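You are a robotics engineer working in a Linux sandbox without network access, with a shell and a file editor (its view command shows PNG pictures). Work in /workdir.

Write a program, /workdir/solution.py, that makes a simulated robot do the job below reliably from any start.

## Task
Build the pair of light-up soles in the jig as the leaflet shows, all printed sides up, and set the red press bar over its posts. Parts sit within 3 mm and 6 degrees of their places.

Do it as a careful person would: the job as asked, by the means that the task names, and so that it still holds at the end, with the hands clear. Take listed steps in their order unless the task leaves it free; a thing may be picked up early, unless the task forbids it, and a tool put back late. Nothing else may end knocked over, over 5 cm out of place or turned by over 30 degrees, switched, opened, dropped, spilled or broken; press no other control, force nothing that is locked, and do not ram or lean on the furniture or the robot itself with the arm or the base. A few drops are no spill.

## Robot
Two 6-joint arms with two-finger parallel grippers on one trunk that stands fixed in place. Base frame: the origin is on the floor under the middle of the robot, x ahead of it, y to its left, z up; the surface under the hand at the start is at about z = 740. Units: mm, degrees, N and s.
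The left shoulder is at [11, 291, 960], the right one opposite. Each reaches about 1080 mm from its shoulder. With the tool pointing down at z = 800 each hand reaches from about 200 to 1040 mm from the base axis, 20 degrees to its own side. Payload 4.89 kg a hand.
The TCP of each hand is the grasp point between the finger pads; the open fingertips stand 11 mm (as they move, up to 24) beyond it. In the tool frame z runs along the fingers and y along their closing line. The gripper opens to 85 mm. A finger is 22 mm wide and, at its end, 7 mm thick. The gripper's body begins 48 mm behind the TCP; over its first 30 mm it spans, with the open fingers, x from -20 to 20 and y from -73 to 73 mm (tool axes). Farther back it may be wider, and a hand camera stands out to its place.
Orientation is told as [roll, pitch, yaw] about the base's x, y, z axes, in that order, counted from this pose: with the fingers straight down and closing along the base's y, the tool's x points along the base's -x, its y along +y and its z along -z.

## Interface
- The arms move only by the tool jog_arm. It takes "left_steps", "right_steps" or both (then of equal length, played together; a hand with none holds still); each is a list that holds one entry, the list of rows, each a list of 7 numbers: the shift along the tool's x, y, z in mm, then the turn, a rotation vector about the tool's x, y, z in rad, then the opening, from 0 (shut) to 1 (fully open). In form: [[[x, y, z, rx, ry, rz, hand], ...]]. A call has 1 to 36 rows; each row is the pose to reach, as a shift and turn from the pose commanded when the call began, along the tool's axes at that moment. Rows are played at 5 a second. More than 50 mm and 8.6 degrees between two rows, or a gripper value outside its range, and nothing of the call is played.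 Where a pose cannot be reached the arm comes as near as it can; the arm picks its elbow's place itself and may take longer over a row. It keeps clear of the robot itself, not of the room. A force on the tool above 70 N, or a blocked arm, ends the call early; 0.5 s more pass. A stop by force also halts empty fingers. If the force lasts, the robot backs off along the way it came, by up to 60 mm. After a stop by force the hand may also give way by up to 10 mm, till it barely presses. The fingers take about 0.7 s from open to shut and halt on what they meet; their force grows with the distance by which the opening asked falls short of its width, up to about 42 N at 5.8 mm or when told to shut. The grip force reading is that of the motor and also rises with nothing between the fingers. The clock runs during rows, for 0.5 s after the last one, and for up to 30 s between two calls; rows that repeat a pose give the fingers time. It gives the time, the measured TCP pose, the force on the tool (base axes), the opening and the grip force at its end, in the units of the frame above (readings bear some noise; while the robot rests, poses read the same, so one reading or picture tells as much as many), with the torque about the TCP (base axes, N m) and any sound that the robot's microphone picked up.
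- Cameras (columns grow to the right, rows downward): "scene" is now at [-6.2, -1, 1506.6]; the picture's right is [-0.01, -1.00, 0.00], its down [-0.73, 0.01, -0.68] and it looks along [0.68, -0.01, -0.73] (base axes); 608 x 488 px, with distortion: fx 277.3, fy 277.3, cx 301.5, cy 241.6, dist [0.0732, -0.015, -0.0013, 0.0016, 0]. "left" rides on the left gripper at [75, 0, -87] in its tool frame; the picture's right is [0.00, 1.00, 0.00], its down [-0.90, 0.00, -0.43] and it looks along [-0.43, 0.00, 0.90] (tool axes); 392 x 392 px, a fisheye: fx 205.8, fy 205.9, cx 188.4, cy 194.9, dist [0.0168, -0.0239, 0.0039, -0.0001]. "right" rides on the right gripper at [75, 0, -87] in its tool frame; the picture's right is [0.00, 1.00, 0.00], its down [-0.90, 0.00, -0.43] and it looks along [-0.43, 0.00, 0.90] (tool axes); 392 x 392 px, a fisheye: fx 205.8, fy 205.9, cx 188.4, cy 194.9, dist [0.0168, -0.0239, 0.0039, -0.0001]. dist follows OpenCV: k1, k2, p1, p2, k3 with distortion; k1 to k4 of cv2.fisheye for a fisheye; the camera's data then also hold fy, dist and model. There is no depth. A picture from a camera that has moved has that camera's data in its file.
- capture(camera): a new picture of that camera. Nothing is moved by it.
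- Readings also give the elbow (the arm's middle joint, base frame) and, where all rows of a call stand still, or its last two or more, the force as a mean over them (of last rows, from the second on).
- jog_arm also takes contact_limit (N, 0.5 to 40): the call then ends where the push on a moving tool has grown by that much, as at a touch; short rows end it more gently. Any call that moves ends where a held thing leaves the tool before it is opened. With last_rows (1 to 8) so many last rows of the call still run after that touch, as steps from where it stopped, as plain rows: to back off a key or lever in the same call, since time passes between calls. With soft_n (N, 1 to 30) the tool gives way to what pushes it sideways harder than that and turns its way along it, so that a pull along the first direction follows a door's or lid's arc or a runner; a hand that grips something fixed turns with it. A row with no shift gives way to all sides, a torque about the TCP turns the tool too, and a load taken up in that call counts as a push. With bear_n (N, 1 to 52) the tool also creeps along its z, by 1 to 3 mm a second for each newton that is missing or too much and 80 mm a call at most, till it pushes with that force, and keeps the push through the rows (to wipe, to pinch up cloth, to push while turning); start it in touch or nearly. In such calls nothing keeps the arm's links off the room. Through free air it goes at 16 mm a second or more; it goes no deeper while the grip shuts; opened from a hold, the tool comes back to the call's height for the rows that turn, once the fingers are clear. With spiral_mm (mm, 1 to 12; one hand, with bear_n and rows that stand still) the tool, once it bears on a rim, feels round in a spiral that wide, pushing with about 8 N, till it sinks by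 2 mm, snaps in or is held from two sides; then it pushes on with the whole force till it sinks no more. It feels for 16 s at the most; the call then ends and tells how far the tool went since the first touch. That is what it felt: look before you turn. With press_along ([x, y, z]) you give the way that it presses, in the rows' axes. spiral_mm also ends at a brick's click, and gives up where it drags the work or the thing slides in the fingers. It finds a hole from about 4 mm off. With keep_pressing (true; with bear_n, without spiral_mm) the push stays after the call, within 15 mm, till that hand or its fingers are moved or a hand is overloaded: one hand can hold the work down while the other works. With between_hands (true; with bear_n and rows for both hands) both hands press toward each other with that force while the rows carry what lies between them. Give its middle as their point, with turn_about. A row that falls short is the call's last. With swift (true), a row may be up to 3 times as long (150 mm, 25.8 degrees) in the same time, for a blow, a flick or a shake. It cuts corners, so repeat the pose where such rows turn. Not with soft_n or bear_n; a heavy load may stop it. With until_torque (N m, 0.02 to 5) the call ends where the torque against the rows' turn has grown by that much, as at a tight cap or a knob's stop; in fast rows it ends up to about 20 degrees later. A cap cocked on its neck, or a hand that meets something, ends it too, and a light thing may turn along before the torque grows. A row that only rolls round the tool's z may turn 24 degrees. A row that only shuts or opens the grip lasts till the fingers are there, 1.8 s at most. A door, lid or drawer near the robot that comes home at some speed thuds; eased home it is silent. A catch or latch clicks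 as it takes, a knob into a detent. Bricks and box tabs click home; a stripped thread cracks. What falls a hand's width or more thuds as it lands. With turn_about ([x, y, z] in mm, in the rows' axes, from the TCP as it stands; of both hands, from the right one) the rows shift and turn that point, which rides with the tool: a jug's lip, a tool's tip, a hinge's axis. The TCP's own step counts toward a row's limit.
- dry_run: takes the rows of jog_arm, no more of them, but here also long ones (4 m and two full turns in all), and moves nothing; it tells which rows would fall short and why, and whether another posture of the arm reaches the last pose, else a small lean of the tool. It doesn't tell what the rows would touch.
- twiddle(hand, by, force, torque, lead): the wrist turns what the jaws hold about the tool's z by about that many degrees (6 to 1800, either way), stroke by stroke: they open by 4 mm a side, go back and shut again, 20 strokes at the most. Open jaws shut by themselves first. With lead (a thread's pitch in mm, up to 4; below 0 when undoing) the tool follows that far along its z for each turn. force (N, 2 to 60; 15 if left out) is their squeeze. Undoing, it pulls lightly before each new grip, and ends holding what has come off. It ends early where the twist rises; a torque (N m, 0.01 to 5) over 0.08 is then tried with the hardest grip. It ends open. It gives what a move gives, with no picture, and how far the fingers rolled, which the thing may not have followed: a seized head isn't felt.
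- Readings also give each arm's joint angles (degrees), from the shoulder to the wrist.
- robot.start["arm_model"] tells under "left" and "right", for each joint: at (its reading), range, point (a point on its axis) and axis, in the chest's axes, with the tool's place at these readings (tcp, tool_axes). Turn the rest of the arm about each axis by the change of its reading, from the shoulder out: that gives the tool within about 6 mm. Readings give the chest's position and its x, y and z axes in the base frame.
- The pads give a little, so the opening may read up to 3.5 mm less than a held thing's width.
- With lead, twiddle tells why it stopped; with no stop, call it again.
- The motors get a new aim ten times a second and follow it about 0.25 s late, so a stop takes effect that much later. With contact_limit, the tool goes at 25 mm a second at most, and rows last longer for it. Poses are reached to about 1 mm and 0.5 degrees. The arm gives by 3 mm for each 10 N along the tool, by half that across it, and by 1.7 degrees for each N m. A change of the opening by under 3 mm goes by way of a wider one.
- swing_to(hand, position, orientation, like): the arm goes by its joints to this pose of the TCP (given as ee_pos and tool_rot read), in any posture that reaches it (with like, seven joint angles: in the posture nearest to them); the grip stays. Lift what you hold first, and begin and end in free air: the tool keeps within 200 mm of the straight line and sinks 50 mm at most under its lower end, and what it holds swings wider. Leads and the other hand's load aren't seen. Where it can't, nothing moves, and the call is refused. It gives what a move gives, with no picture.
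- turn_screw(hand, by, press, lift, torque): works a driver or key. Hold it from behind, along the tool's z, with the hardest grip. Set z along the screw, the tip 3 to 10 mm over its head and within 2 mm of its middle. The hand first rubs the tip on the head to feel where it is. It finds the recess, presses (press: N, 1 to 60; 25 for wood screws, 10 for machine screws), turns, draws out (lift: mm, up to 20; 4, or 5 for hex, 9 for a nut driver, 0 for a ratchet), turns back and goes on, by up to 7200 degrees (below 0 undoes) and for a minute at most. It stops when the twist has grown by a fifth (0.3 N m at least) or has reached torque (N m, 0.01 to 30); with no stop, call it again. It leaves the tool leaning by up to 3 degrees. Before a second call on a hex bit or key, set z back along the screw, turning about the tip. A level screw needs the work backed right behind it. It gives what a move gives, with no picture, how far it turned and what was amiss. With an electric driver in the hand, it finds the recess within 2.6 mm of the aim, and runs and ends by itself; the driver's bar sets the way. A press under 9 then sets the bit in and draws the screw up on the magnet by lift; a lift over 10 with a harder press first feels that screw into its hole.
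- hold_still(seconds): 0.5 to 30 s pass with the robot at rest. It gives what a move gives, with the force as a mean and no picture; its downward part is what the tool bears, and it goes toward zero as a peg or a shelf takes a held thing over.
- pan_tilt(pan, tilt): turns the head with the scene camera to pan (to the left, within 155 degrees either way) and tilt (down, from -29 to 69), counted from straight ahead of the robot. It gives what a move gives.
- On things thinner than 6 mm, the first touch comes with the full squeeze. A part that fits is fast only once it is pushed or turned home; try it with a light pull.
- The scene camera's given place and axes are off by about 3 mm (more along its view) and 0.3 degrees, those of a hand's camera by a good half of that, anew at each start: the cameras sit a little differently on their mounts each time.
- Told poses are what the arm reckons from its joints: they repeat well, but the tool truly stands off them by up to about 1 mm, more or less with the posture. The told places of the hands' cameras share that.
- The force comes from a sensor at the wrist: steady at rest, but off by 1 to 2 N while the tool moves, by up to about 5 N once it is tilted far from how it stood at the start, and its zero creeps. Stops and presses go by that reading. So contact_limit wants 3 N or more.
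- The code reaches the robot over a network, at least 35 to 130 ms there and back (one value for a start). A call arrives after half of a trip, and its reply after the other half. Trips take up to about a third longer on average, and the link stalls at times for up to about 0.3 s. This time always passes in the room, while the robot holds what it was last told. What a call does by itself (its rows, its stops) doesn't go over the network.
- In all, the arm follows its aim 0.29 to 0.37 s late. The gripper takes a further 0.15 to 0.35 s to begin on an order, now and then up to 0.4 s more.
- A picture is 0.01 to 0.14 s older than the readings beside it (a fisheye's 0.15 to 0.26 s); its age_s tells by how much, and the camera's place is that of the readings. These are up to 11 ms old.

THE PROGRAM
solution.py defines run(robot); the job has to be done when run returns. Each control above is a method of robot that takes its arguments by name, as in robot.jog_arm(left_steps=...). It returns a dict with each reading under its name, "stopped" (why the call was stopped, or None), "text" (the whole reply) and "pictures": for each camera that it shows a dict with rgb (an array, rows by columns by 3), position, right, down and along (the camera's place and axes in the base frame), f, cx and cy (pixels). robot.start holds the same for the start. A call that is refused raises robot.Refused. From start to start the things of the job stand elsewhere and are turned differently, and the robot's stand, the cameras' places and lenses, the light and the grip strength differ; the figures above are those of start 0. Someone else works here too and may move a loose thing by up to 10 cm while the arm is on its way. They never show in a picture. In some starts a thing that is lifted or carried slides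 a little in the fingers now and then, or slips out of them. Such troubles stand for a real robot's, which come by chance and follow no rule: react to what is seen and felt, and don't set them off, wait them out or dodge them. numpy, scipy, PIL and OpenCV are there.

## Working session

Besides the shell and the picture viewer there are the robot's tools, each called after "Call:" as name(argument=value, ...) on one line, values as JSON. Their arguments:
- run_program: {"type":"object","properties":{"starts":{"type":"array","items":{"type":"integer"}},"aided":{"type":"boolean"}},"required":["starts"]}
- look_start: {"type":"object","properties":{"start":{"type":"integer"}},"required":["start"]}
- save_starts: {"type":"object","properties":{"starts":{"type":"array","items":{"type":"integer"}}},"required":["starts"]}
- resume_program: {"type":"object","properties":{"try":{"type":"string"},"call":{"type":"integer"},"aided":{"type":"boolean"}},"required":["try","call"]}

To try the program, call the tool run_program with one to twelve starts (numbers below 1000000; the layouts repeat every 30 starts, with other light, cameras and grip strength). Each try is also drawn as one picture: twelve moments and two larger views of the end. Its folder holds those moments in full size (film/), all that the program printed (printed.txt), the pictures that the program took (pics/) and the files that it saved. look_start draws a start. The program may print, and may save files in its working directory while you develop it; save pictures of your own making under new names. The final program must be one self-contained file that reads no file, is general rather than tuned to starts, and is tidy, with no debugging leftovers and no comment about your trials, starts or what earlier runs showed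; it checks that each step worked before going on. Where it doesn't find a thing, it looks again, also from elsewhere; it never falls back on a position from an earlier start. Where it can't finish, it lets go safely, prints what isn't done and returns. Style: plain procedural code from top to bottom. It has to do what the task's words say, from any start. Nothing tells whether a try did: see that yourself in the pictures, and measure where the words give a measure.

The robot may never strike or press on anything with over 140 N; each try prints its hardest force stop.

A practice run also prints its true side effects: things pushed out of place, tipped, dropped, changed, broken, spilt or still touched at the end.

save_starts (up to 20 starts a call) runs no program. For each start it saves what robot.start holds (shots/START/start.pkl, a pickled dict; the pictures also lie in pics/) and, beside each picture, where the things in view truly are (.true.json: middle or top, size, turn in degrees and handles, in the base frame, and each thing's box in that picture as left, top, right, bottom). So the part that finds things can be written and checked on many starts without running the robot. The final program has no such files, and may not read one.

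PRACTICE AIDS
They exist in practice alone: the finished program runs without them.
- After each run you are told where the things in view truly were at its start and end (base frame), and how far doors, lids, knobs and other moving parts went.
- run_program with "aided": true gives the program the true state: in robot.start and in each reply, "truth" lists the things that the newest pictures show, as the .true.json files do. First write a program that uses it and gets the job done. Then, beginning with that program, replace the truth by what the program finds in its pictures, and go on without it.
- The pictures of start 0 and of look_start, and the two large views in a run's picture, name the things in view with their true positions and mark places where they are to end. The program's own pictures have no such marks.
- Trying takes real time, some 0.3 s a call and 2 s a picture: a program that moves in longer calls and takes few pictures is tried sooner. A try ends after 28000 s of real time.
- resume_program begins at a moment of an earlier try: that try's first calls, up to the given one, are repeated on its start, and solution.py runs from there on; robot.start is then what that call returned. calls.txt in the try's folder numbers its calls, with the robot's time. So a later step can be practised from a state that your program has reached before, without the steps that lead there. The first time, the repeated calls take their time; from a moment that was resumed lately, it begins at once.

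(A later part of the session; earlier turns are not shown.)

```bash
cd /workdir && cat src/e_work.py
```

```text
# ---------------------------------------------------------------- grasping

# Where the fingers may take a part, the best first: how far along it, and its width there.
THICK_GRIPS = [(-28.0, 58.5), (38.0, 73.0), (-55.0, 59.0)]
THIN_GRIPS = [(-28.0, 50.7), (38.0, 65.0), (-55.0, 51.2)]
GRIPS = {'outsole': THICK_GRIPS, 'tread': THICK_GRIPS, 'midsole': THIN_GRIPS, 'insole': THIN_GRIPS,
         'light module': [(0.0, 22.0)], 'arch support': [(0.0, 16.0)], 'toe cushion': [(0.0, 34.0)],
         'press bar': [(0.0, 28.0), (32.0, 28.0)]}
# The height of the fingertips over a held part's underside.
TIPS = {'outsole': 9.0, 'tread': 7.0, 'light module': 7.0, 'arch support': 6.5, 'toe cushion': 7.0, 'midsole': 3.0,
        'insole': 0.5, 'press bar': 11.0}
LOAD = {'outsole': 120.0, 'tread': 120.0, 'midsole': 115.0, 'insole': 115.0, 'press bar': 115.0}
SQUEEZE = 7.0
TIPPING = 52.0  # the turn after which a part that stood on its edge falls flat
NUDGE = 12.0  # how far a part that is hemmed in is pushed
MOST_TRIES = 6  # to take a part from one place
DETOUR = 30.0  # the cost of a grasp after which the part has to be set down and taken anew
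# A finger's thickness and half its width, by the height over its tip.
FINGER = ([0, 8, 9, 36, 45, 60], [7.5, 7.5, 13.5, 13.5, 31, 31], [11, 11, 11, 11, 14, 20])


def grips_on(kind):
    """The ways to set the fingers on a part: their place and turn on it, its width there, whether it
    can be seated so, and a cost. Some reach less far down or stand aside, for a part in a tight spot."""
    if kind not in INSERTS:
        for (rank, (along, width)), turn, higher in itertools.product(
                enumerate(GRIPS[kind]), (0, 180), (0,) if kind in THIN else (0, 14.0 - TIPS[kind])):
            yield np.array([along, 0, higher, turn]), width, True, 6 * rank + 2 * higher
        return
    for turn, aside in itertools.product(range(0, 360, 15), (0, 4, -4, 8, -8)):
        square = kind == 'toe cushion' or turn % 180 == 0
        width = GRIPS[kind][0][1] if square else np.ptp(footprint(kind)[0] @ frame(0, 0, 0, turn)[:2, 1])
        seatable = square and not aside
        cost = DETOUR * (not seatable) + abs(aside) + (0 if square else 3 + abs(wrap(turn, 90)) / 4)
        yield within([0, 0, 0, turn], [aside, 0, 0])[:4], width, seatable, cost


def grip_in_part(kind, spot, width, lean):
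    """The hand's pose in the part's frame. A leaning hand has the lowest corner of its pads near
    the part's middle."""
    if not lean:
        return within(spot, [0, 0, TIPS[kind] + tip_reach(width)])
    corner = within(spot, [2.5 * np.sign(lean), 0, 2.5, 0, lean])
    return within(corner, [-11 * np.sign(lean), 0, tip_reach(width)])


def grasp_pose(rig, hand, kind, pose, grip):
    """The hand's pose for a grip. It leans with a long part that lies aslant."""
    if kind in INSERTS or np.abs(pose[4:]).max() < 4:
        pose = np.r_[pose[:2], carry(pose, [grip[0], 0, 0])[2], pose[3], 0, 0]
    return unwound(rig, hand, within(pose, grip))


def room_map(view, kind, side, pose):
    """A function that gives the distance of points from whatever lies on the table round a part."""
    grid = ground_grid(pose[:2] - 130, pose[:2] + 130, TABLE, 1.0)
    others = ((colour_layer(view, 'table') < 0.3) & (view['clear'] > 0)).astype(np.uint8)
    outline = footprint(kind, side, 1.5)[0]
    for piece in np.array_split(np.argsort(outline[:, 0]), 6 if kind in SOLES else 1):
        ends = np.abs(outline[:, 0] - outline[piece, 0].mean()) <= np.ptp(outline[piece, 0]) / 2 + 5
        cover(view, others, carry(pose, np.vstack([at_height(outline[ends], z) for z in (0, HEIGHT[kind])])))
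    taken = cv2.morphologyEx(sample(others, project(view, grid), cv2.INTER_NEAREST), cv2.MORPH_OPEN,
                             np.ones((3, 3), np.uint8))
    room = cv2.distanceTransform(1 - taken, cv2.DIST_L2, 5) - cv2.distanceTransform(taken, cv2.DIST_L2, 5)
    return lambda points: sample(room, (points[None, :, :2] - grid[0, 0, :2])[..., ::-1])[0]


def obstacles(rig, hand):
    """Points on the upper edges of the jig, its posts and the parts built in."""
    jig = rig['jig'][hand]
    clouds = [carry(jig, at_height(box_outline(100, 130, 8)[0], HEIGHT['jig']))]
    for y, z in itertools.product((-POST_Y, POST_Y), (POST_TOP, POST_TOP - 15, POST_TOP - 30)):
        clouds.append(carry(jig, at_height(box_outline(5, 5, 5, (POST_X, y))[0], z)))
    for kind, side in rig['done']:
        for grow in (0, -3.3) if kind == 'outsole' else (0,):
            clouds.append(carry(seat(rig, hand, kind, side), at_height(footprint(kind, side, grow)[0], HEIGHT[kind])))
    return np.vstack(clouds)


def clearance(points, pose, opening):
    """The least distance of the points from the gripper and from the space between its fingers."""
    local = carry(relative(pose, np.zeros(6)), points)
    x, y, z = np.abs(local[:, 0]), np.abs(local[:, 1]), local[:, 2] + tip_reach(opening)
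    thickness, half_width = (np.interp(z, FINGER[0], sizes) for sizes in FINGER[1:])
    fingers = np.where(z > -0.5, np.maximum(x - half_width, y - opening / 2 - thickness), np.inf)
    body = np.linalg.norm(local[:, None] - OPEN_HAND[:2, :3], axis=2) - OPEN_HAND[:2, 3] - 3
    return min(fingers.min(), body.min())


def seating_pose(rig, hand, kind, side, held, width):
    """The hand's pose that puts the held part into its seat, or None if the arm can't reach it.
    `held` is the part's pose in the hand's frame."""
    place, options = seat(rig, hand, kind, side), []
    for turn in range(0, 360, SYMMETRY.get(kind, 360)):
        pose = hand_for(place + [0, 0, 0, turn, 0, 0], held)
        if feasible(rig, hand, pose, hand_balls(width, LOAD.get(kind, 0))):
            pose = unwound(rig, hand, pose)
            awkward = abs(wrap(pose[3] - place[3])) if kind != 'press bar' else abs(posture(rig, hand, pose)[1])
            options.append((awkward, pose))
    return min(options, key=lambda option: option[0])[1] if options else None


def hand_for(place, held):
    """The hand's pose that brings the held part to the place, with the fingertips level."""
    pose = numbers(frame(*place) @ np.linalg.inv(frame(*held)))
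    pose[5] = 0.0
    return pose + np.r_[place[:3] - within(pose, held)[:3], 0, 0, 0]


def failures_at(rig, pose):
    """How often a hand has been at about this pose in vain."""
    return sum(np.linalg.norm(failed[:2] - pose[:2]) < 12 and abs(wrap(failed[3] - pose[3])) < 20
               for failed in rig['failed_grasps'])


def plan_grasp(rig, kind, side, pose, room=None, overturned=False, limit=np.inf):
    """The best way to take a part that belongs on this side, at a cost under the limit, or None. A
    direct grasp can put it into its seat, or hand it over if it is upside down; after any other it
    has to be set down where it is easier to take."""
    fixed = {hand: obstacles(rig, hand) for hand in SIDES}
    best = None
    for (spot, width, seatable, cost), hand in itertools.product(sorted(grips_on(kind), key=lambda g: g[3]), SIDES):
        if cost >= limit:
            break
        for lean in (0, 10, -10, 18, -18, 26, 34, 42) if kind in INSERTS and not spot[:2].any() else (0,):
            grip = grip_in_part(kind, spot, width, lean)
            goal = grasp_pose(rig, hand, kind, pose, grip)
            if feasible(rig, hand, goal, hand_balls(width + 9), FULL_STRETCH - 3 if lean else EASY_STRETCH):
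                break
        else:
            continue
        direct = seatable and not lean and (overturned or seating_pose(
            rig, hand, kind, side, relative(grip, np.zeros(6)), width) is not None)
        length, wrist = posture(rig, hand, goal)
        cost += DETOUR * (seatable and not direct) + abs(lean) / 4 + abs(wrist) / 60
        cost += length / 100 + max(0, length - 770) / 10 + 30 * abs((frame(*pose) @ frame(*spot))[2, 1])
        cost += 25 * failures_at(rig, goal)
        for play, risk in ((4.5, 0), (2.5, 6)):
            opening = width + 2 * play
            space = clearance(fixed[hand], goal, opening) if cost + risk < limit else 0.0
            if space < 1.0:
                continue
            if room is not None:
                tips = [(x, s * y, -tip_reach(width)) for x in (-11, -4, 4, 11) for s in (1, -1)
                        for y in (opening / 2, opening / 2 + (13 if kind in THIN else 7))]
                space = min(space, room(carry(goal, tips)).min())
            risk += 2 * np.clip(5 - space, 0, 5) + 20 * np.clip(1 - space, 0, 4)
            if cost + risk < limit:
                limit = cost + risk
                best = dict(hand=hand, grip=grip, width=width, opening=opening, direct=direct, cost=limit)
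    return best


def tries_at(rig, pose):
    return sum(np.linalg.norm(tried[:2] - pose[:2]) < 10 for tried in rig['tried'])


def is_holding(rig, hand, width):
    return width - 3.7 < gap(rig, hand) < width + 2.0


def grasp(rig, find):
    """Take a part as planned. Gives its pose in the hand's frame, or None with the hand empty."""
    hand, kind, pose, grip, width = (find[key] for key in ('hand', 'kind', 'pose', 'grip', 'width'))
    goal = grasp_pose(rig, hand, kind, pose, grip)
    top = carry(pose, at_height(footprint(kind)[0], HEIGHT[kind]))[:, 2].max()
    hover = max(TABLE + 34, top + 10) - (goal[2] - tip_reach(width))
    if not travel(rig, hand, lifted(goal, goal[2] + hover), opening=find['opening'], rest=3):
        rig['failed_grasps'].append(goal)
        return None
    view, model = look(rig, hand), edge_model(kind, find['side'], where='jig' if pose[2] > TABLE + 6 else 'table')
    tilt = 0.2 if kind not in THIN and np.abs(pose[4:]).max() < 1 else 2.0
    pose, quality = fit([find['view'], view], model, pose, (3, 3, 4, 3, tilt, tilt), reaches=(5, 3, 2, 1.5))
    if fit([view], model, pose, np.full(6, 0.2), reaches=(1.5,))[1] < LEAST_QUALITY - 0.1:
        rig['failed_grasps'].append(goal)
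        return None
    if kind == 'toe cushion':
        pose[3] = goal[3] - grip[3]
    goal = grasp_pose(rig, hand, kind, pose, grip)
    move(rig, hand, lifted(goal, goal[2] + hover - 3), step=3.0)
    if touch_down(rig, hand, goal[2], step=3.0) or tcp(rig, hand)[2] < goal[2] + 1.5:
        move(rig, hand, opening=width - SQUEEZE, rest=5)
        if is_holding(rig, hand, width):
            held = relative(tcp(rig, hand), pose)
            move(rig, hand, lifted(rig['aim'][hand], goal[2] + 15), step=5.0)
            if is_holding(rig, hand, width):
                return held
            rig['fallen'] = True
        set_opening(rig, hand, find['opening'])
    rig['failed_grasps'].append(goal)
    rise(rig, hand)
    return None


def measure_held(rig, hand, kind, side, held, view):
    """The part's pose in the hand's frame, or None if it isn't seen there. The pads set an insert
    straight; any part may have slid along them or swung between them."""
    model = edge_model(kind, side, where='hand')
    in_hand = dict(view, camera=np.linalg.inv(frame(*tcp(rig, hand))) @ view['camera'])
    if kind in INSERTS:
        yaw = held[3] if kind == 'toe cushion' else held[3] - wrap(held[3], 180)
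        held, sway = np.array([held[0], 0, held[2], yaw, held[4], 0]), (0.3, 0.1)
    else:
        sway = 2.0, 3.0
    sat, quality = fit([in_hand], model, held, (0.6, sway[0], 0.25, sway[1], 0.3, 0.3), reaches=(3, 2, 1.5, 1.5))
    if quality > GOOD_QUALITY:
        return sat
    swing = 0.3 if kind == 'arch support' else 5.0  # its two round ends are all that shows, and they tell no tilt
    fits = [fit([in_hand], model, held + [x, 0, z, 0, 0, 0], (3, sway[0], 2, sway[1], swing, 1), reaches=(6, 4, 2.5, 1.5))
            for x, z in ((0, 0), (-4, 0), (4, 0), (0, -4))]
    slid, slid_quality = max(fits, key=lambda entry: entry[1])
    if max(quality, slid_quality) < LEAST_QUALITY - 0.1:
        return None
    return slid if slid_quality > quality + 0.15 else sat


# ---------------------------------------------------------------- seating

# How far over its seat a part first meets the edge of its recess, or the bar its posts.
ENTRY = {'outsole': 5.0, 'light module': 5.0, 'arch support': 5.0, 'toe cushion': 5.0, 'midsole': 10.0,
         'insole': 3.0, 'press bar': 20.5}
# How far each number of the pose of an outsole or the bar may be from that of its seat.
PLAY = (2.5, 2.5, 2.0, 3, 1.5, 3.5)


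def measure_outsole(rig, hand, side, view):
    """Note how the outsole lies in its cavity, which leaves it some play."""
    filled = [kind for kind in INSERTS if (kind, side) in rig['done']]
    guess = within(rig['jig'][hand], rig['outsoles'].get(side, seat_in_jig(rig, 'outsole', side)))
    pose, quality = fit([view], edge_model('outsole', side, filled), guess, (1, 1, 0.15, 1, 0.1, 0.1),
                        reaches=(2.5, 1.5, 1.5))
    if quality > LEAST_QUALITY:
        found = relative(rig['jig'][hand], pose)
        rig['outsoles'][side] = np.r_[found[:2], CAVITY_FLOOR, found[3], 0, 0]


def wiggle(rig, hand, radius, turn, force):
    """Bear down lightly and feel round in a spiral, rocking about the vertical, and come back."""
    middle = rig['aim'][hand]
    shares = np.r_[np.linspace(0.3, 1, 12), np.ones(6), 0.6, 0.3, 0, 0]
    angles = np.arange(len(shares)) * 2 * np.pi / 7.5
    move(rig, hand, *(middle + share * np.array([radius * np.cos(a), radius * np.sin(a), 0, turn * np.sin(0.6 * a), 0, 0])
                      for share, a in zip(shares, angles)), bear_n=force)


def insert(rig, kind, side, hand, held, width):
    """Bring the held part into its seat. True once it is as deep as the fingers let it go."""
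    load = LOAD.get(kind, 0)
    for _ in range(3):
        goal = seating_pose(rig, hand, kind, side, held, width)
        if goal is None or not is_holding(rig, hand, width):
            return False
        hover = lifted(goal, goal[2] + ENTRY[kind] + (20 if kind in INSERTS else 10))
        if np.linalg.norm(rig['aim'][hand][:2] - goal[:2]) < 10:
            move(rig, hand, lifted(rig['aim'][hand], hover[2]), hover, step=8.0, rest=2)
        else:
            travel(rig, hand, hover, load, rest=2)
        if not is_holding(rig, hand, width):
            return False
        view = look(rig, hand)
        held = measure_held(rig, hand, kind, side, held, view)
        if held is None:
            return False
        if kind in INSERTS:
            outline = footprint(kind, grow=2.0)[0]
            cover(view, view['clear'], carry(within(tcp(rig, hand), held),
                                             np.vstack([at_height(outline, z) for z in (0, HEIGHT[kind])])))
            measure_outsole(rig, hand, side, view)
        goal = seating_pose(rig, hand, kind, side, held, width)
        if goal is None:
            return False
        tips = relative(held, [0, 0, -tip_reach(width)])[2]
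        depth = ENTRY[kind] if kind == 'press bar' else min(ENTRY[kind], tips)
        deep_enough = goal[2] + ENTRY[kind] - (depth - 1.5)
        move(rig, hand, lifted(goal, goal[2] + ENTRY[kind] + 1.0), step=5.0, rest=1)
< truncated lines 276-349 >
...d part down and a hand can take it
    from for its seat. Gives the part's pose there."""
    view = rig['overview']
    grid = ground_grid(WORK_LOW, WORK_HIGH, TABLE, 5.0)
    blue = (sample(colour_layer(view, 'table'), project(view, grid)) > 0.4).astype(np.uint8)
    for taken in rig['set_down']:
        blue[np.linalg.norm(grid[..., :2] - taken[:2], axis=-1) < taken[2]] = 0
    room = cv2.distanceTransform(np.pad(blue, 1), cv2.DIST_L2, 5)[1:-1, 1:-1] * 5.0
    need = max(LOAD.get(kind, 35), 35 + extra) + 25
    places = grid[::4, ::4][room[::4, ::4] > need]
    cost = np.linalg.norm(places[:, :2] - pose[:2], axis=1) + np.linalg.norm(places[:, :2] - rig['jig'][hand][:2], axis=1)
    for place in places[np.argsort(cost)][:200]:
        for yaw in ((pose[3],) if lean else ()) + (rig['jig'][hand][3], 60, -60):
            there = np.r_[place, yaw, 0, 0]
            goal = hand_for(there, held)
            if feasible(rig, hand, goal, hand_balls(load=LOAD.get(kind, 0)), EASY_STRETCH - 10, 25) \
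                    and clearance(obstacles(rig, hand), goal, FULL_OPENING) > 5 \
                    and plan_grasp(rig, kind, side, there, limit=11.0) is not None:
                return there
    return None


def set_down(rig, hand, kind, side, pose, held, width, roll=0.0):
    """Put the held part down on a free place of the table, from where it is taken anew. With the hand
    rolled, a part that stood on its edge falls flat there. Gives the place, or None if the part
    slipped out on the way."""
    place = free_place(rig, hand, kind, side, pose, held, abs(rig['aim'][hand][4]) > 5, 45.0 if roll else 0.0)
    if place is None:
        place = pose
    goal = hand_for(place, held)
    travel(rig, hand, lifted(goal, goal[2] + 30), LOAD.get(kind, 0))
    if roll and is_holding(rig, hand, width):
        rolled = [rig['aim'][hand] + [0, 0, 10, 0, 0, sign * roll] for sign in (1, -1)]
        move(rig, hand, min(rolled, key=lambda way: posture(rig, hand, way)[0]))
    if not is_holding(rig, hand, width):
        return None
    touch_down(rig, hand, TABLE + 10, force=3.0, step=3.0)
    if roll:
        move(rig, hand, rig['aim'][hand] + [0, 0, 3, 0, 0, 0])
    set_opening(rig, hand, width + 7)
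    here = rig['aim'][hand]
    move(rig, hand, np.r_[carry(here, [0, 0, 35 if roll else 15]), here[3:]], step=4.0)
    if roll:
        move(rig, hand, np.r_[here[:2], TRAVEL, here[3], 0, 0])
    rig['set_down'].append((*place[:2], LOAD.get(kind, 20) + 15))
    return place


def nudge(rig, kind, pose):
    """Push a part that is hemmed in a little way into the open, with the back of a finger that passes
    low beside it or just over an outsole's rim. Gives the part's new place, or None."""
    ground, ways = ground_under(rig, pose), []
    for hand in SIDES:
        walls = obstacles(rig, hand)
        walls = walls[walls[:, 2] > TABLE + ground + 2]
        for yaw, level in itertools.product(range(0, 360, 20), (ground + 3, RIM_TOP + 0.8)):
            line = unwound(rig, hand, np.r_[pose[:2], rig['jig'][hand][2] + level + tip_reach(2), yaw, 0, 0])
            behind = carry(relative(line, pose), at_height(footprint(kind)[0], 0))[:, 1].min() - 8.5
            start, end, place = (np.r_[carry(line, [0, y, 0]), line[3:]] for y in (behind - 7, behind + NUDGE, NUDGE))
            before, after = (np.linalg.norm(walls[:, :2] - at[:2], axis=1).min() for at in (pose, place))
            if after > before and feasible(rig, hand, start, hand_balls(2)) \
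                    and min(clearance(walls, start, 2), clearance(walls, end, 2)) > 1:
                cost = level / 3 - after + 15 * failures_at(rig, start) + np.abs(posture(rig, hand, start)).sum() / 100
                ways.append((cost, hand, start, end, place))
    if not ways:
        return None
    _, hand, start, end, place = min(ways, key=lambda way: way[0])
    rig['failed_grasps'].append(start)
    park(rig, other(hand))
    travel(rig, hand, lifted(start, start[2] + 28), opening=2, rest=2)
    if touch_down(rig, hand, start[2], force=3.0) or tcp(rig, hand)[2] < start[2] + 0.7:
        move(rig, hand, end, step=3.0, contact_limit=4.0)
        move(rig, hand, (start + rig['aim'][hand]) / 2)
    rise(rig, hand)
    return lifted(place, TABLE)


def salvage(rig, kind, pose, breadth):
    """Take a part that lies in no known way, feeling for the ground, and lay it on the table. One that
    stands on its edge is tipped there, an insert held by its ends. Gives the part's new place, or None."""
    on_edge = breadth < min(GRIPS[kind][0][1] - 1.5, 21)
    ground = TABLE + is_over_jig(rig, pose) * (1.5 + (HEIGHT['jig'] if kind in INSERTS else RIM_TOP))
    ways = []
    for hand, turn, (along, by_ends) in itertools.product(
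            SIDES, (0, 180), ((0, False), (0, True)) if kind in INSERTS else ((0, False), (35, False), (-35, False))):
        span = 2 * INSERTS[kind][0] if by_ends else breadth
        opening = min(span + 13, FULL_OPENING)
        low = unwound(rig, hand, within(lifted(pose, ground), [along, 0, tip_reach(opening), turn + 90 * by_ends]))
        if feasible(rig, hand, low, hand_balls(opening)) and clearance(obstacles(rig, hand), low, opening) > 1:
            cost = np.abs(posture(rig, hand, low)).sum() + 10 * abs(along) + 500 * (by_ends != on_edge)
            ways.append((cost, hand, low, by_ends, span, opening))
    if not ways or tries_at(rig, pose) == MOST_TRIES - 2:
        return nudge(rig, kind, pose)
    _, hand, low, by_ends, span, opening = min(ways, key=lambda way: way[0])
    park(rig, other(hand))
    travel(rig, hand, lifted(low, TRAVEL), opening=opening)
    move(rig, hand, lifted(low, low[2] + 45), step=15.0)
    touch_down(rig, hand, low[2] - 1, force=3.0)
    move(rig, hand, rig['aim'][hand] + [0, 0, 3.5 + tip_reach(span) - tip_reach(opening), 0, 0, 0])
    move(rig, hand, opening=0.0, rest=7)
    width = gap(rig, hand)
    if not 3 < width < span + 3:
        set_opening(rig, hand, opening)
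        rise(rig, hand)
        return None
    move(rig, hand, rig['aim'][hand] + [0, 0, 15, 0, 0, 0], step=5.0)
    held = relative(within([0, 0, 15, 0, TIPPING * (on_edge and by_ends)], [0, 0, tip_reach(width)]), np.zeros(6))
    return set_down(rig, hand, kind, open_sides(rig, kind)[0], np.r_[pose[:2], TABLE, low[3:]], held, width,
                    TIPPING * (on_edge and kind == 'press bar'))


def turn_over(rig, giver, kind, held, width):
    """Pass a part that is upside down to the other hand, the two facing each other in the air.
    Gives that hand, the part's pose in it and its width there; or the same of the first hand if the
    other one didn't get hold of it."""
    taker = other(giver)
    along = relative(held, np.zeros(6))[0]
    along, new_width = max(GRIPS[kind], key=lambda grip: abs(grip[0] - along))
    heading, turn, tilt = -45.0 * SIDES[giver], 0.0, (90.0, 0.0)
    if kind == 'light module':
        new_width, turn, tilt = 2 * INSERTS[kind][0], 90.0 * SIDES[giver], (0.0, 90.0 * SIDES[giver])
    offer = np.array([*HAND_OVER * [1, SIDES[giver], 1], heading, -90, 0])
    part = frame(*offer) @ frame(*held)
    pads = PAD_HEIGHT if kind == 'press bar' else 0.0
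    depth = pads + min(HEIGHT[kind] + 1, 9)
    take = np.r_[(part @ [along, 0, depth - tip_reach(new_width), 1])[:3], heading + turn, *tilt]
    outward = np.r_[frame(0, 0, 0, heading)[:3, 0], 0, 0, 0]
    near, away = take + 60 * outward, np.r_[(take + 170 * outward)[:4], 0, 0]
    passed = (travel(rig, giver, np.r_[offer[:4], 0, 0], LOAD.get(kind, 0)) and move(rig, giver, offer)
              and travel(rig, taker, away, opening=new_width + 14) and move(rig, taker, near, rest=2)
              and move(rig, taker, take, step=5.0, contact_limit=6.0))
    if passed:
        move(rig, taker, opening=new_width - SQUEEZE, rest=6)
        passed = is_holding(rig, taker, new_width)
    if passed:
        set_opening(rig, giver, width + 12)
    else:
        set_opening(rig, taker, new_width + 14)
    if np.linalg.norm((rig['aim'][taker] - take)[:3]) < 169:
        move(rig, taker, near, step=10.0)
        move(rig, taker, away)
    move(rig, giver, np.r_[rig['aim'][giver][:3], heading, 0, 0])
    if not passed:
        park(rig, taker)
        return giver, held, width
    park(rig, giver)
    upright = part @ frame(0, 0, HEIGHT[kind] + pads, 0, 0, 180)
    return taker, numbers(np.linalg.inv(frame(*take)) @ upright), new_width


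# ---------------------------------------------------------------- the job


def open_sides(rig, kind):
    return [side for side in (['left'] if kind == 'press bar' else SIDES) if (kind, side) not in rig['done']]


def choose_side(rig, kind, pose):
    """The open seat that suits a part at this pose best, with an eye on the next part of its kind."""
    sides = open_sides(rig, kind)

    def cost(side, at):
        plan = plan_grasp(rig, kind, side, at)
        return (plan['cost'] if plan else 100.0) + 100 * rig['balked'].count(side)

    if len(sides) == 1:
        return sides[0]
    others = spots(rig, kind)[:1]
    return min(sides, key=lambda side: cost(side, pose) + sum(
        cost(rest, spot) for spot in others for rest in sides if rest != side))


def inspect(rig, kind, rough):
    """Measure a loose part near a rough pose from above, with the hand that is to take it. Of a part
    that lies in no known way or defies the grasps, it gives just the place and the breadth."""
    side = 'left' if kind == 'tread' else choose_side(rig, kind, rough)
    plan = plan_grasp(rig, kind, side, rough, overturned=kind == 'tread')
    hand = plan['hand'] if plan else nearer_hand(rough)
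    height = TRAVEL + (50 if kind == 'press bar' else 0)
    for _ in range(4):
        view = look_down_on(rig, hand, rough, height)
        found = identify(rig, view, kind, rough)
        blotch = find_blotch(rig, view, kind, rough) if rig['fallen'] and not found and kind not in SOLES else None
        if blotch and np.linalg.norm(blotch['pose'][:2] - rough[:2]) >= 12:
            rough = blotch['pose']
            continue
        if blotch:
            return blotch
        if not found:  # glare may hide it from straight above
            view = look_down_on(rig, hand, rough[:2] + [-45, 45 * SIDES[hand]], height)
            found = identify(rig, view, kind, rough)
        if not found:
            return None
        side, pose = found
        overturned = is_overturned(view, kind, pose)
        if kind not in SOLES:
            side = choose_side(rig, kind, pose)
        if (kind, side) in rig['done'] and not overturned:
            return None
        room = room_map(view, kind, side, pose) if pose[2] < TABLE + 5 else None
        plan = plan_grasp(rig, kind, side, pose, room, overturned)
        if (plan and plan['hand'] != hand) or np.linalg.norm(pose[:2] - rough[:2]) > 30:
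            hand, rough = plan['hand'] if plan else hand, pose
        elif kind not in SOLES and (not plan or tries_at(rig, pose) >= 3):
            return find_blotch(rig, view, kind, pose) or dict(pose=pose, breadth=GRIPS[kind][0][1])
        else:
            return plan and dict(plan, kind=kind, side=side, pose=pose, view=view, overturned=overturned)
    return None


def search(rig, kind):
    """A loose part of this kind and the way to take it, or None if there is none to be found."""
    for guise, rough in places_to_look(rig, kind):
        find = inspect(rig, guise, rough)
        if find is not None and tries_at(rig, find['pose']) < MOST_TRIES:
            return find
    return None


def build_in(rig, kind, find):
    """Bring a part into its seat, or to where it is better to take; the hand ends empty. Gives the
    place at which to look for it if it isn't in its seat yet."""
    if 'breadth' in find:
        return salvage(rig, kind, find['pose'], find['breadth'])
    hand, side, pose, width = (find[key] for key in ('hand', 'side', 'pose', 'width'))
    held = grasp(rig, find)
    if held is None:
        return pose
    if find['direct'] and find['overturned'] and is_holding(rig, hand, width):
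        hand, held, width = turn_over(rig, hand, find['kind'], held, width)
        side = other(side) if kind in SOLES else side
    elif find['direct'] and insert(rig, kind, side, hand, held, width):
        let_go(rig, hand, width)
        if not is_seated(rig, hand, kind, side, *([] if kind in THIN or kind in INSERTS else [look(rig, hand)])):
            return seat(rig, hand, kind, side)
        rig['done'].append((kind, side))
        return None
    elif find['direct'] and is_holding(rig, hand, width):
        rig['balked'].append(side)
    place = set_down(rig, hand, kind, side, pose, held, width) if is_holding(rig, hand, width) else None
    if place is not None:
        return place
    # The part has slipped out, perhaps over the jig or even into its seat.
    rig['fallen'] = True
    let_go(rig, hand, width + 4)
    if side in open_sides(rig, kind) and is_seated(rig, hand, kind, side):
        rig['done'].append((kind, side))
        return None
    return rig['jig'][hand]


def do_step(rig, kind):
    """Bring every part of one kind into its seat."""
    rig.update(tried=[], failed_grasps=[], balked=[], fallen=False)
    for _ in range(16):
        find = search(rig, kind) if open_sides(rig, kind) else None
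        if find is None:
            break
        rig['tried'].append(find['pose'])
        place = build_in(rig, kind, find)
        if place is not None:
            spots(rig, kind).insert(0, place)
    return not open_sides(rig, kind)


def take_bearings(rig):
    """Find the jig and measure it with both hands. That also shows how far the head camera is off."""
    rough = find_fixtures(rig)
    if rough is None or not all(any(calibrate(rig, hand, rough) for _ in range(3)) for hand in SIDES):
        return False
    rig['head_shift'] = rig['jig']['left'][:2] - rough[:2]
    rig['overview']['camera'][:2, 3] += rig['head_shift']
    if rig['leaflet'] is not None:
        rig['leaflet'][:2] += rig['head_shift']
    return True


def run(robot):
    start = robot.start
    rig = dict(robot=robot, reading=start, aim={}, opening={hand: FULL_OPENING for hand in SIDES}, adrift=set(),
               shoulders={hand: np.add(start['chest position'], start['arm_model'][hand]['point'][0])
                          for hand in SIDES},
               mount={hand: np.zeros(6) for hand in SIDES}, head_shift=np.zeros(2), jig={}, leaflet=None,
               outsoles={}, done=[])
    for hand in SIDES:
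        rig['aim'][hand] = tcp(rig, hand)
    if take_bearings(rig):
        for kind in STEPS:
            if not do_step(rig, kind):
                break
    else:
        print('The jig was not found.')
    for hand in SIDES:
        park(rig, hand)
    missing = [kind if kind == 'press bar' else f'{side} {kind}' for kind in STEPS for side in open_sides(rig, kind)]
    print('Not done: ' + ', '.join(missing) if missing else 'Both soles are built and the press bar is on.')
```

```bash
cd /workdir && sed -n 274,352p src/e_work.py
```

```text
        deep_enough = goal[2] + ENTRY[kind] - (depth - 1.5)
        move(rig, hand, lifted(goal, goal[2] + ENTRY[kind] + 1.0), step=5.0, rest=1)
        move(rig, hand, rest=6 + int(depth / 2.5), bear_n=5.0)
        if tcp(rig, hand)[2] > deep_enough and is_holding(rig, hand, width):
            wiggle(rig, hand, 1.3, 0.6 if load else 1.5, 4.0)
        if tcp(rig, hand)[2] > deep_enough and is_holding(rig, hand, width):
            move(rig, hand, rest=3, bear_n=9.0, spiral_mm=3.0)
        print('      entered', round(goal[2] + ENTRY[kind] - tcp(rig, hand)[2], 1), 'of', round(depth, 1), 'goal', goal, 'off', (tcp(rig, hand) - goal)[[0, 1, 3]])
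        if tcp(rig, hand)[2] <= deep_enough:
            return is_holding(rig, hand, width)
    return False


def let_go(rig, hand, width):
    set_opening(rig, hand, width + 4.5)
    move(rig, hand, lifted(rig['aim'][hand], rig['aim'][hand][2] + 15), step=5.0, rest=2)


def press_home(rig, hand, kind, side, lying):
    """Press a part down with the shut fingers, a thin layer at its toe and its heel, and feel how deep
    it lies. What stays up is rubbed in. True once it is down all over."""
    place = seat(rig, hand, kind, side)
    top = place[2] + HEIGHT[kind] + tip_reach(2)
    stations, down = (60, -62) if kind in THIN else (0,), 0
    for along in stations * 3:
        start, end = (np.r_[within(pose, [along, 0, 0])[:2], top + 20, place[3], 0, 0] for pose in (lying, place))
        if rig['aim'][hand][2] > top + 25:
            travel(rig, hand, start, opening=2, rest=3)
        elif not any(move(rig, hand, lifted(rig['aim'][hand], start[2]), start, step=25.0) for _ in range(2)):
            break
        touch_down(rig, hand, top - 3, force=5.0)
        if tcp(rig, hand)[2] > top + 1.0:
            print('      stuck', along, round(tcp(rig, hand)[2] - top, 1))
            move(rig, hand, lifted(end, rig['aim'][hand][2]), step=1.5, rest=2, bear_n=4.0)
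            wiggle(rig, hand, 2.0, 0.0, 5.0)
        print('      pressed', along, round(tcp(rig, hand)[2] - top, 1))
        down = down + 1 if -2.0 < tcp(rig, hand)[2] - top <= 1.0 else 0
        if down == len(stations):
            break
    rise(rig, hand)
    return down == len(stations)


def is_seated(rig, hand, kind, side, *views):
    """Whether a part lies in its seat. Views from beside an outsole or the bar tell its height; that of
    an insert or a thin layer is felt."""
    if kind in THIN and not feasible(rig, hand, within(seat(rig, hand, kind, side), [65, 0, 30])):
        hand = other(hand)
    place, model = seat(rig, hand, kind, side), edge_model(kind, side, where='seat')
    if kind == 'press bar':
        view = look_down_on(rig, hand, place, TRAVEL + 60)
    else:
        view = look_down_on(rig, hand, seat(rig, hand, 'outsole', side))
    if kind in THIN:
        face = carry(place, at_height(sole_outline(side, -6.0)[0], HEIGHT[kind]))
        lying, quality = fit([view], model, place + [0, 0, 3, 0, 0, 0], (5, 5, 3, 4, 3, 3), reaches=(8, 6, 4, 2.5, 1.5))
        print('      grey', round(colour_share(view, COLOUR[kind], face), 2), relative(place, lying), round(quality, 2))
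        return (colour_share(view, COLOUR[kind], face) > 0.7 and not is_overturned(view, kind, place)
                and press_home(rig, hand, kind, side, lying if quality > LEAST_QUALITY else place))
    lying, quality = fit([*views, view], model, place, (2, 2, 3, 3, 2, 0.5 if kind == 'press bar' else 2),
                         reaches=(4, 2.5, 1.5, 1.5))
    offset = np.abs(relative(place, lying))
    print('      offset', relative(place, lying), round(quality, 2))
    if quality < LEAST_QUALITY or is_overturned(view, kind, lying):
        return False
    if kind in INSERTS:
        seated = (offset[[0, 1, 3]] < (4, 4, 10)).all() and press_home(rig, hand, kind, side, lying)
    else:
        seated = (offset <= PLAY).all()
    if seated and kind != 'press bar':
        measure_outsole(rig, hand, side, view)
    return bool(seated)


def free_place(rig, hand, kind, side, pose, held, lean, extra):
    """A free place on the table where this hand can set the held part down and a hand can take it
    from for its seat. Gives the part's pose there."""
    view = rig['overview']
    grid = ground_grid(WORK_LOW, WORK_HIGH, TABLE, 5.0)
```

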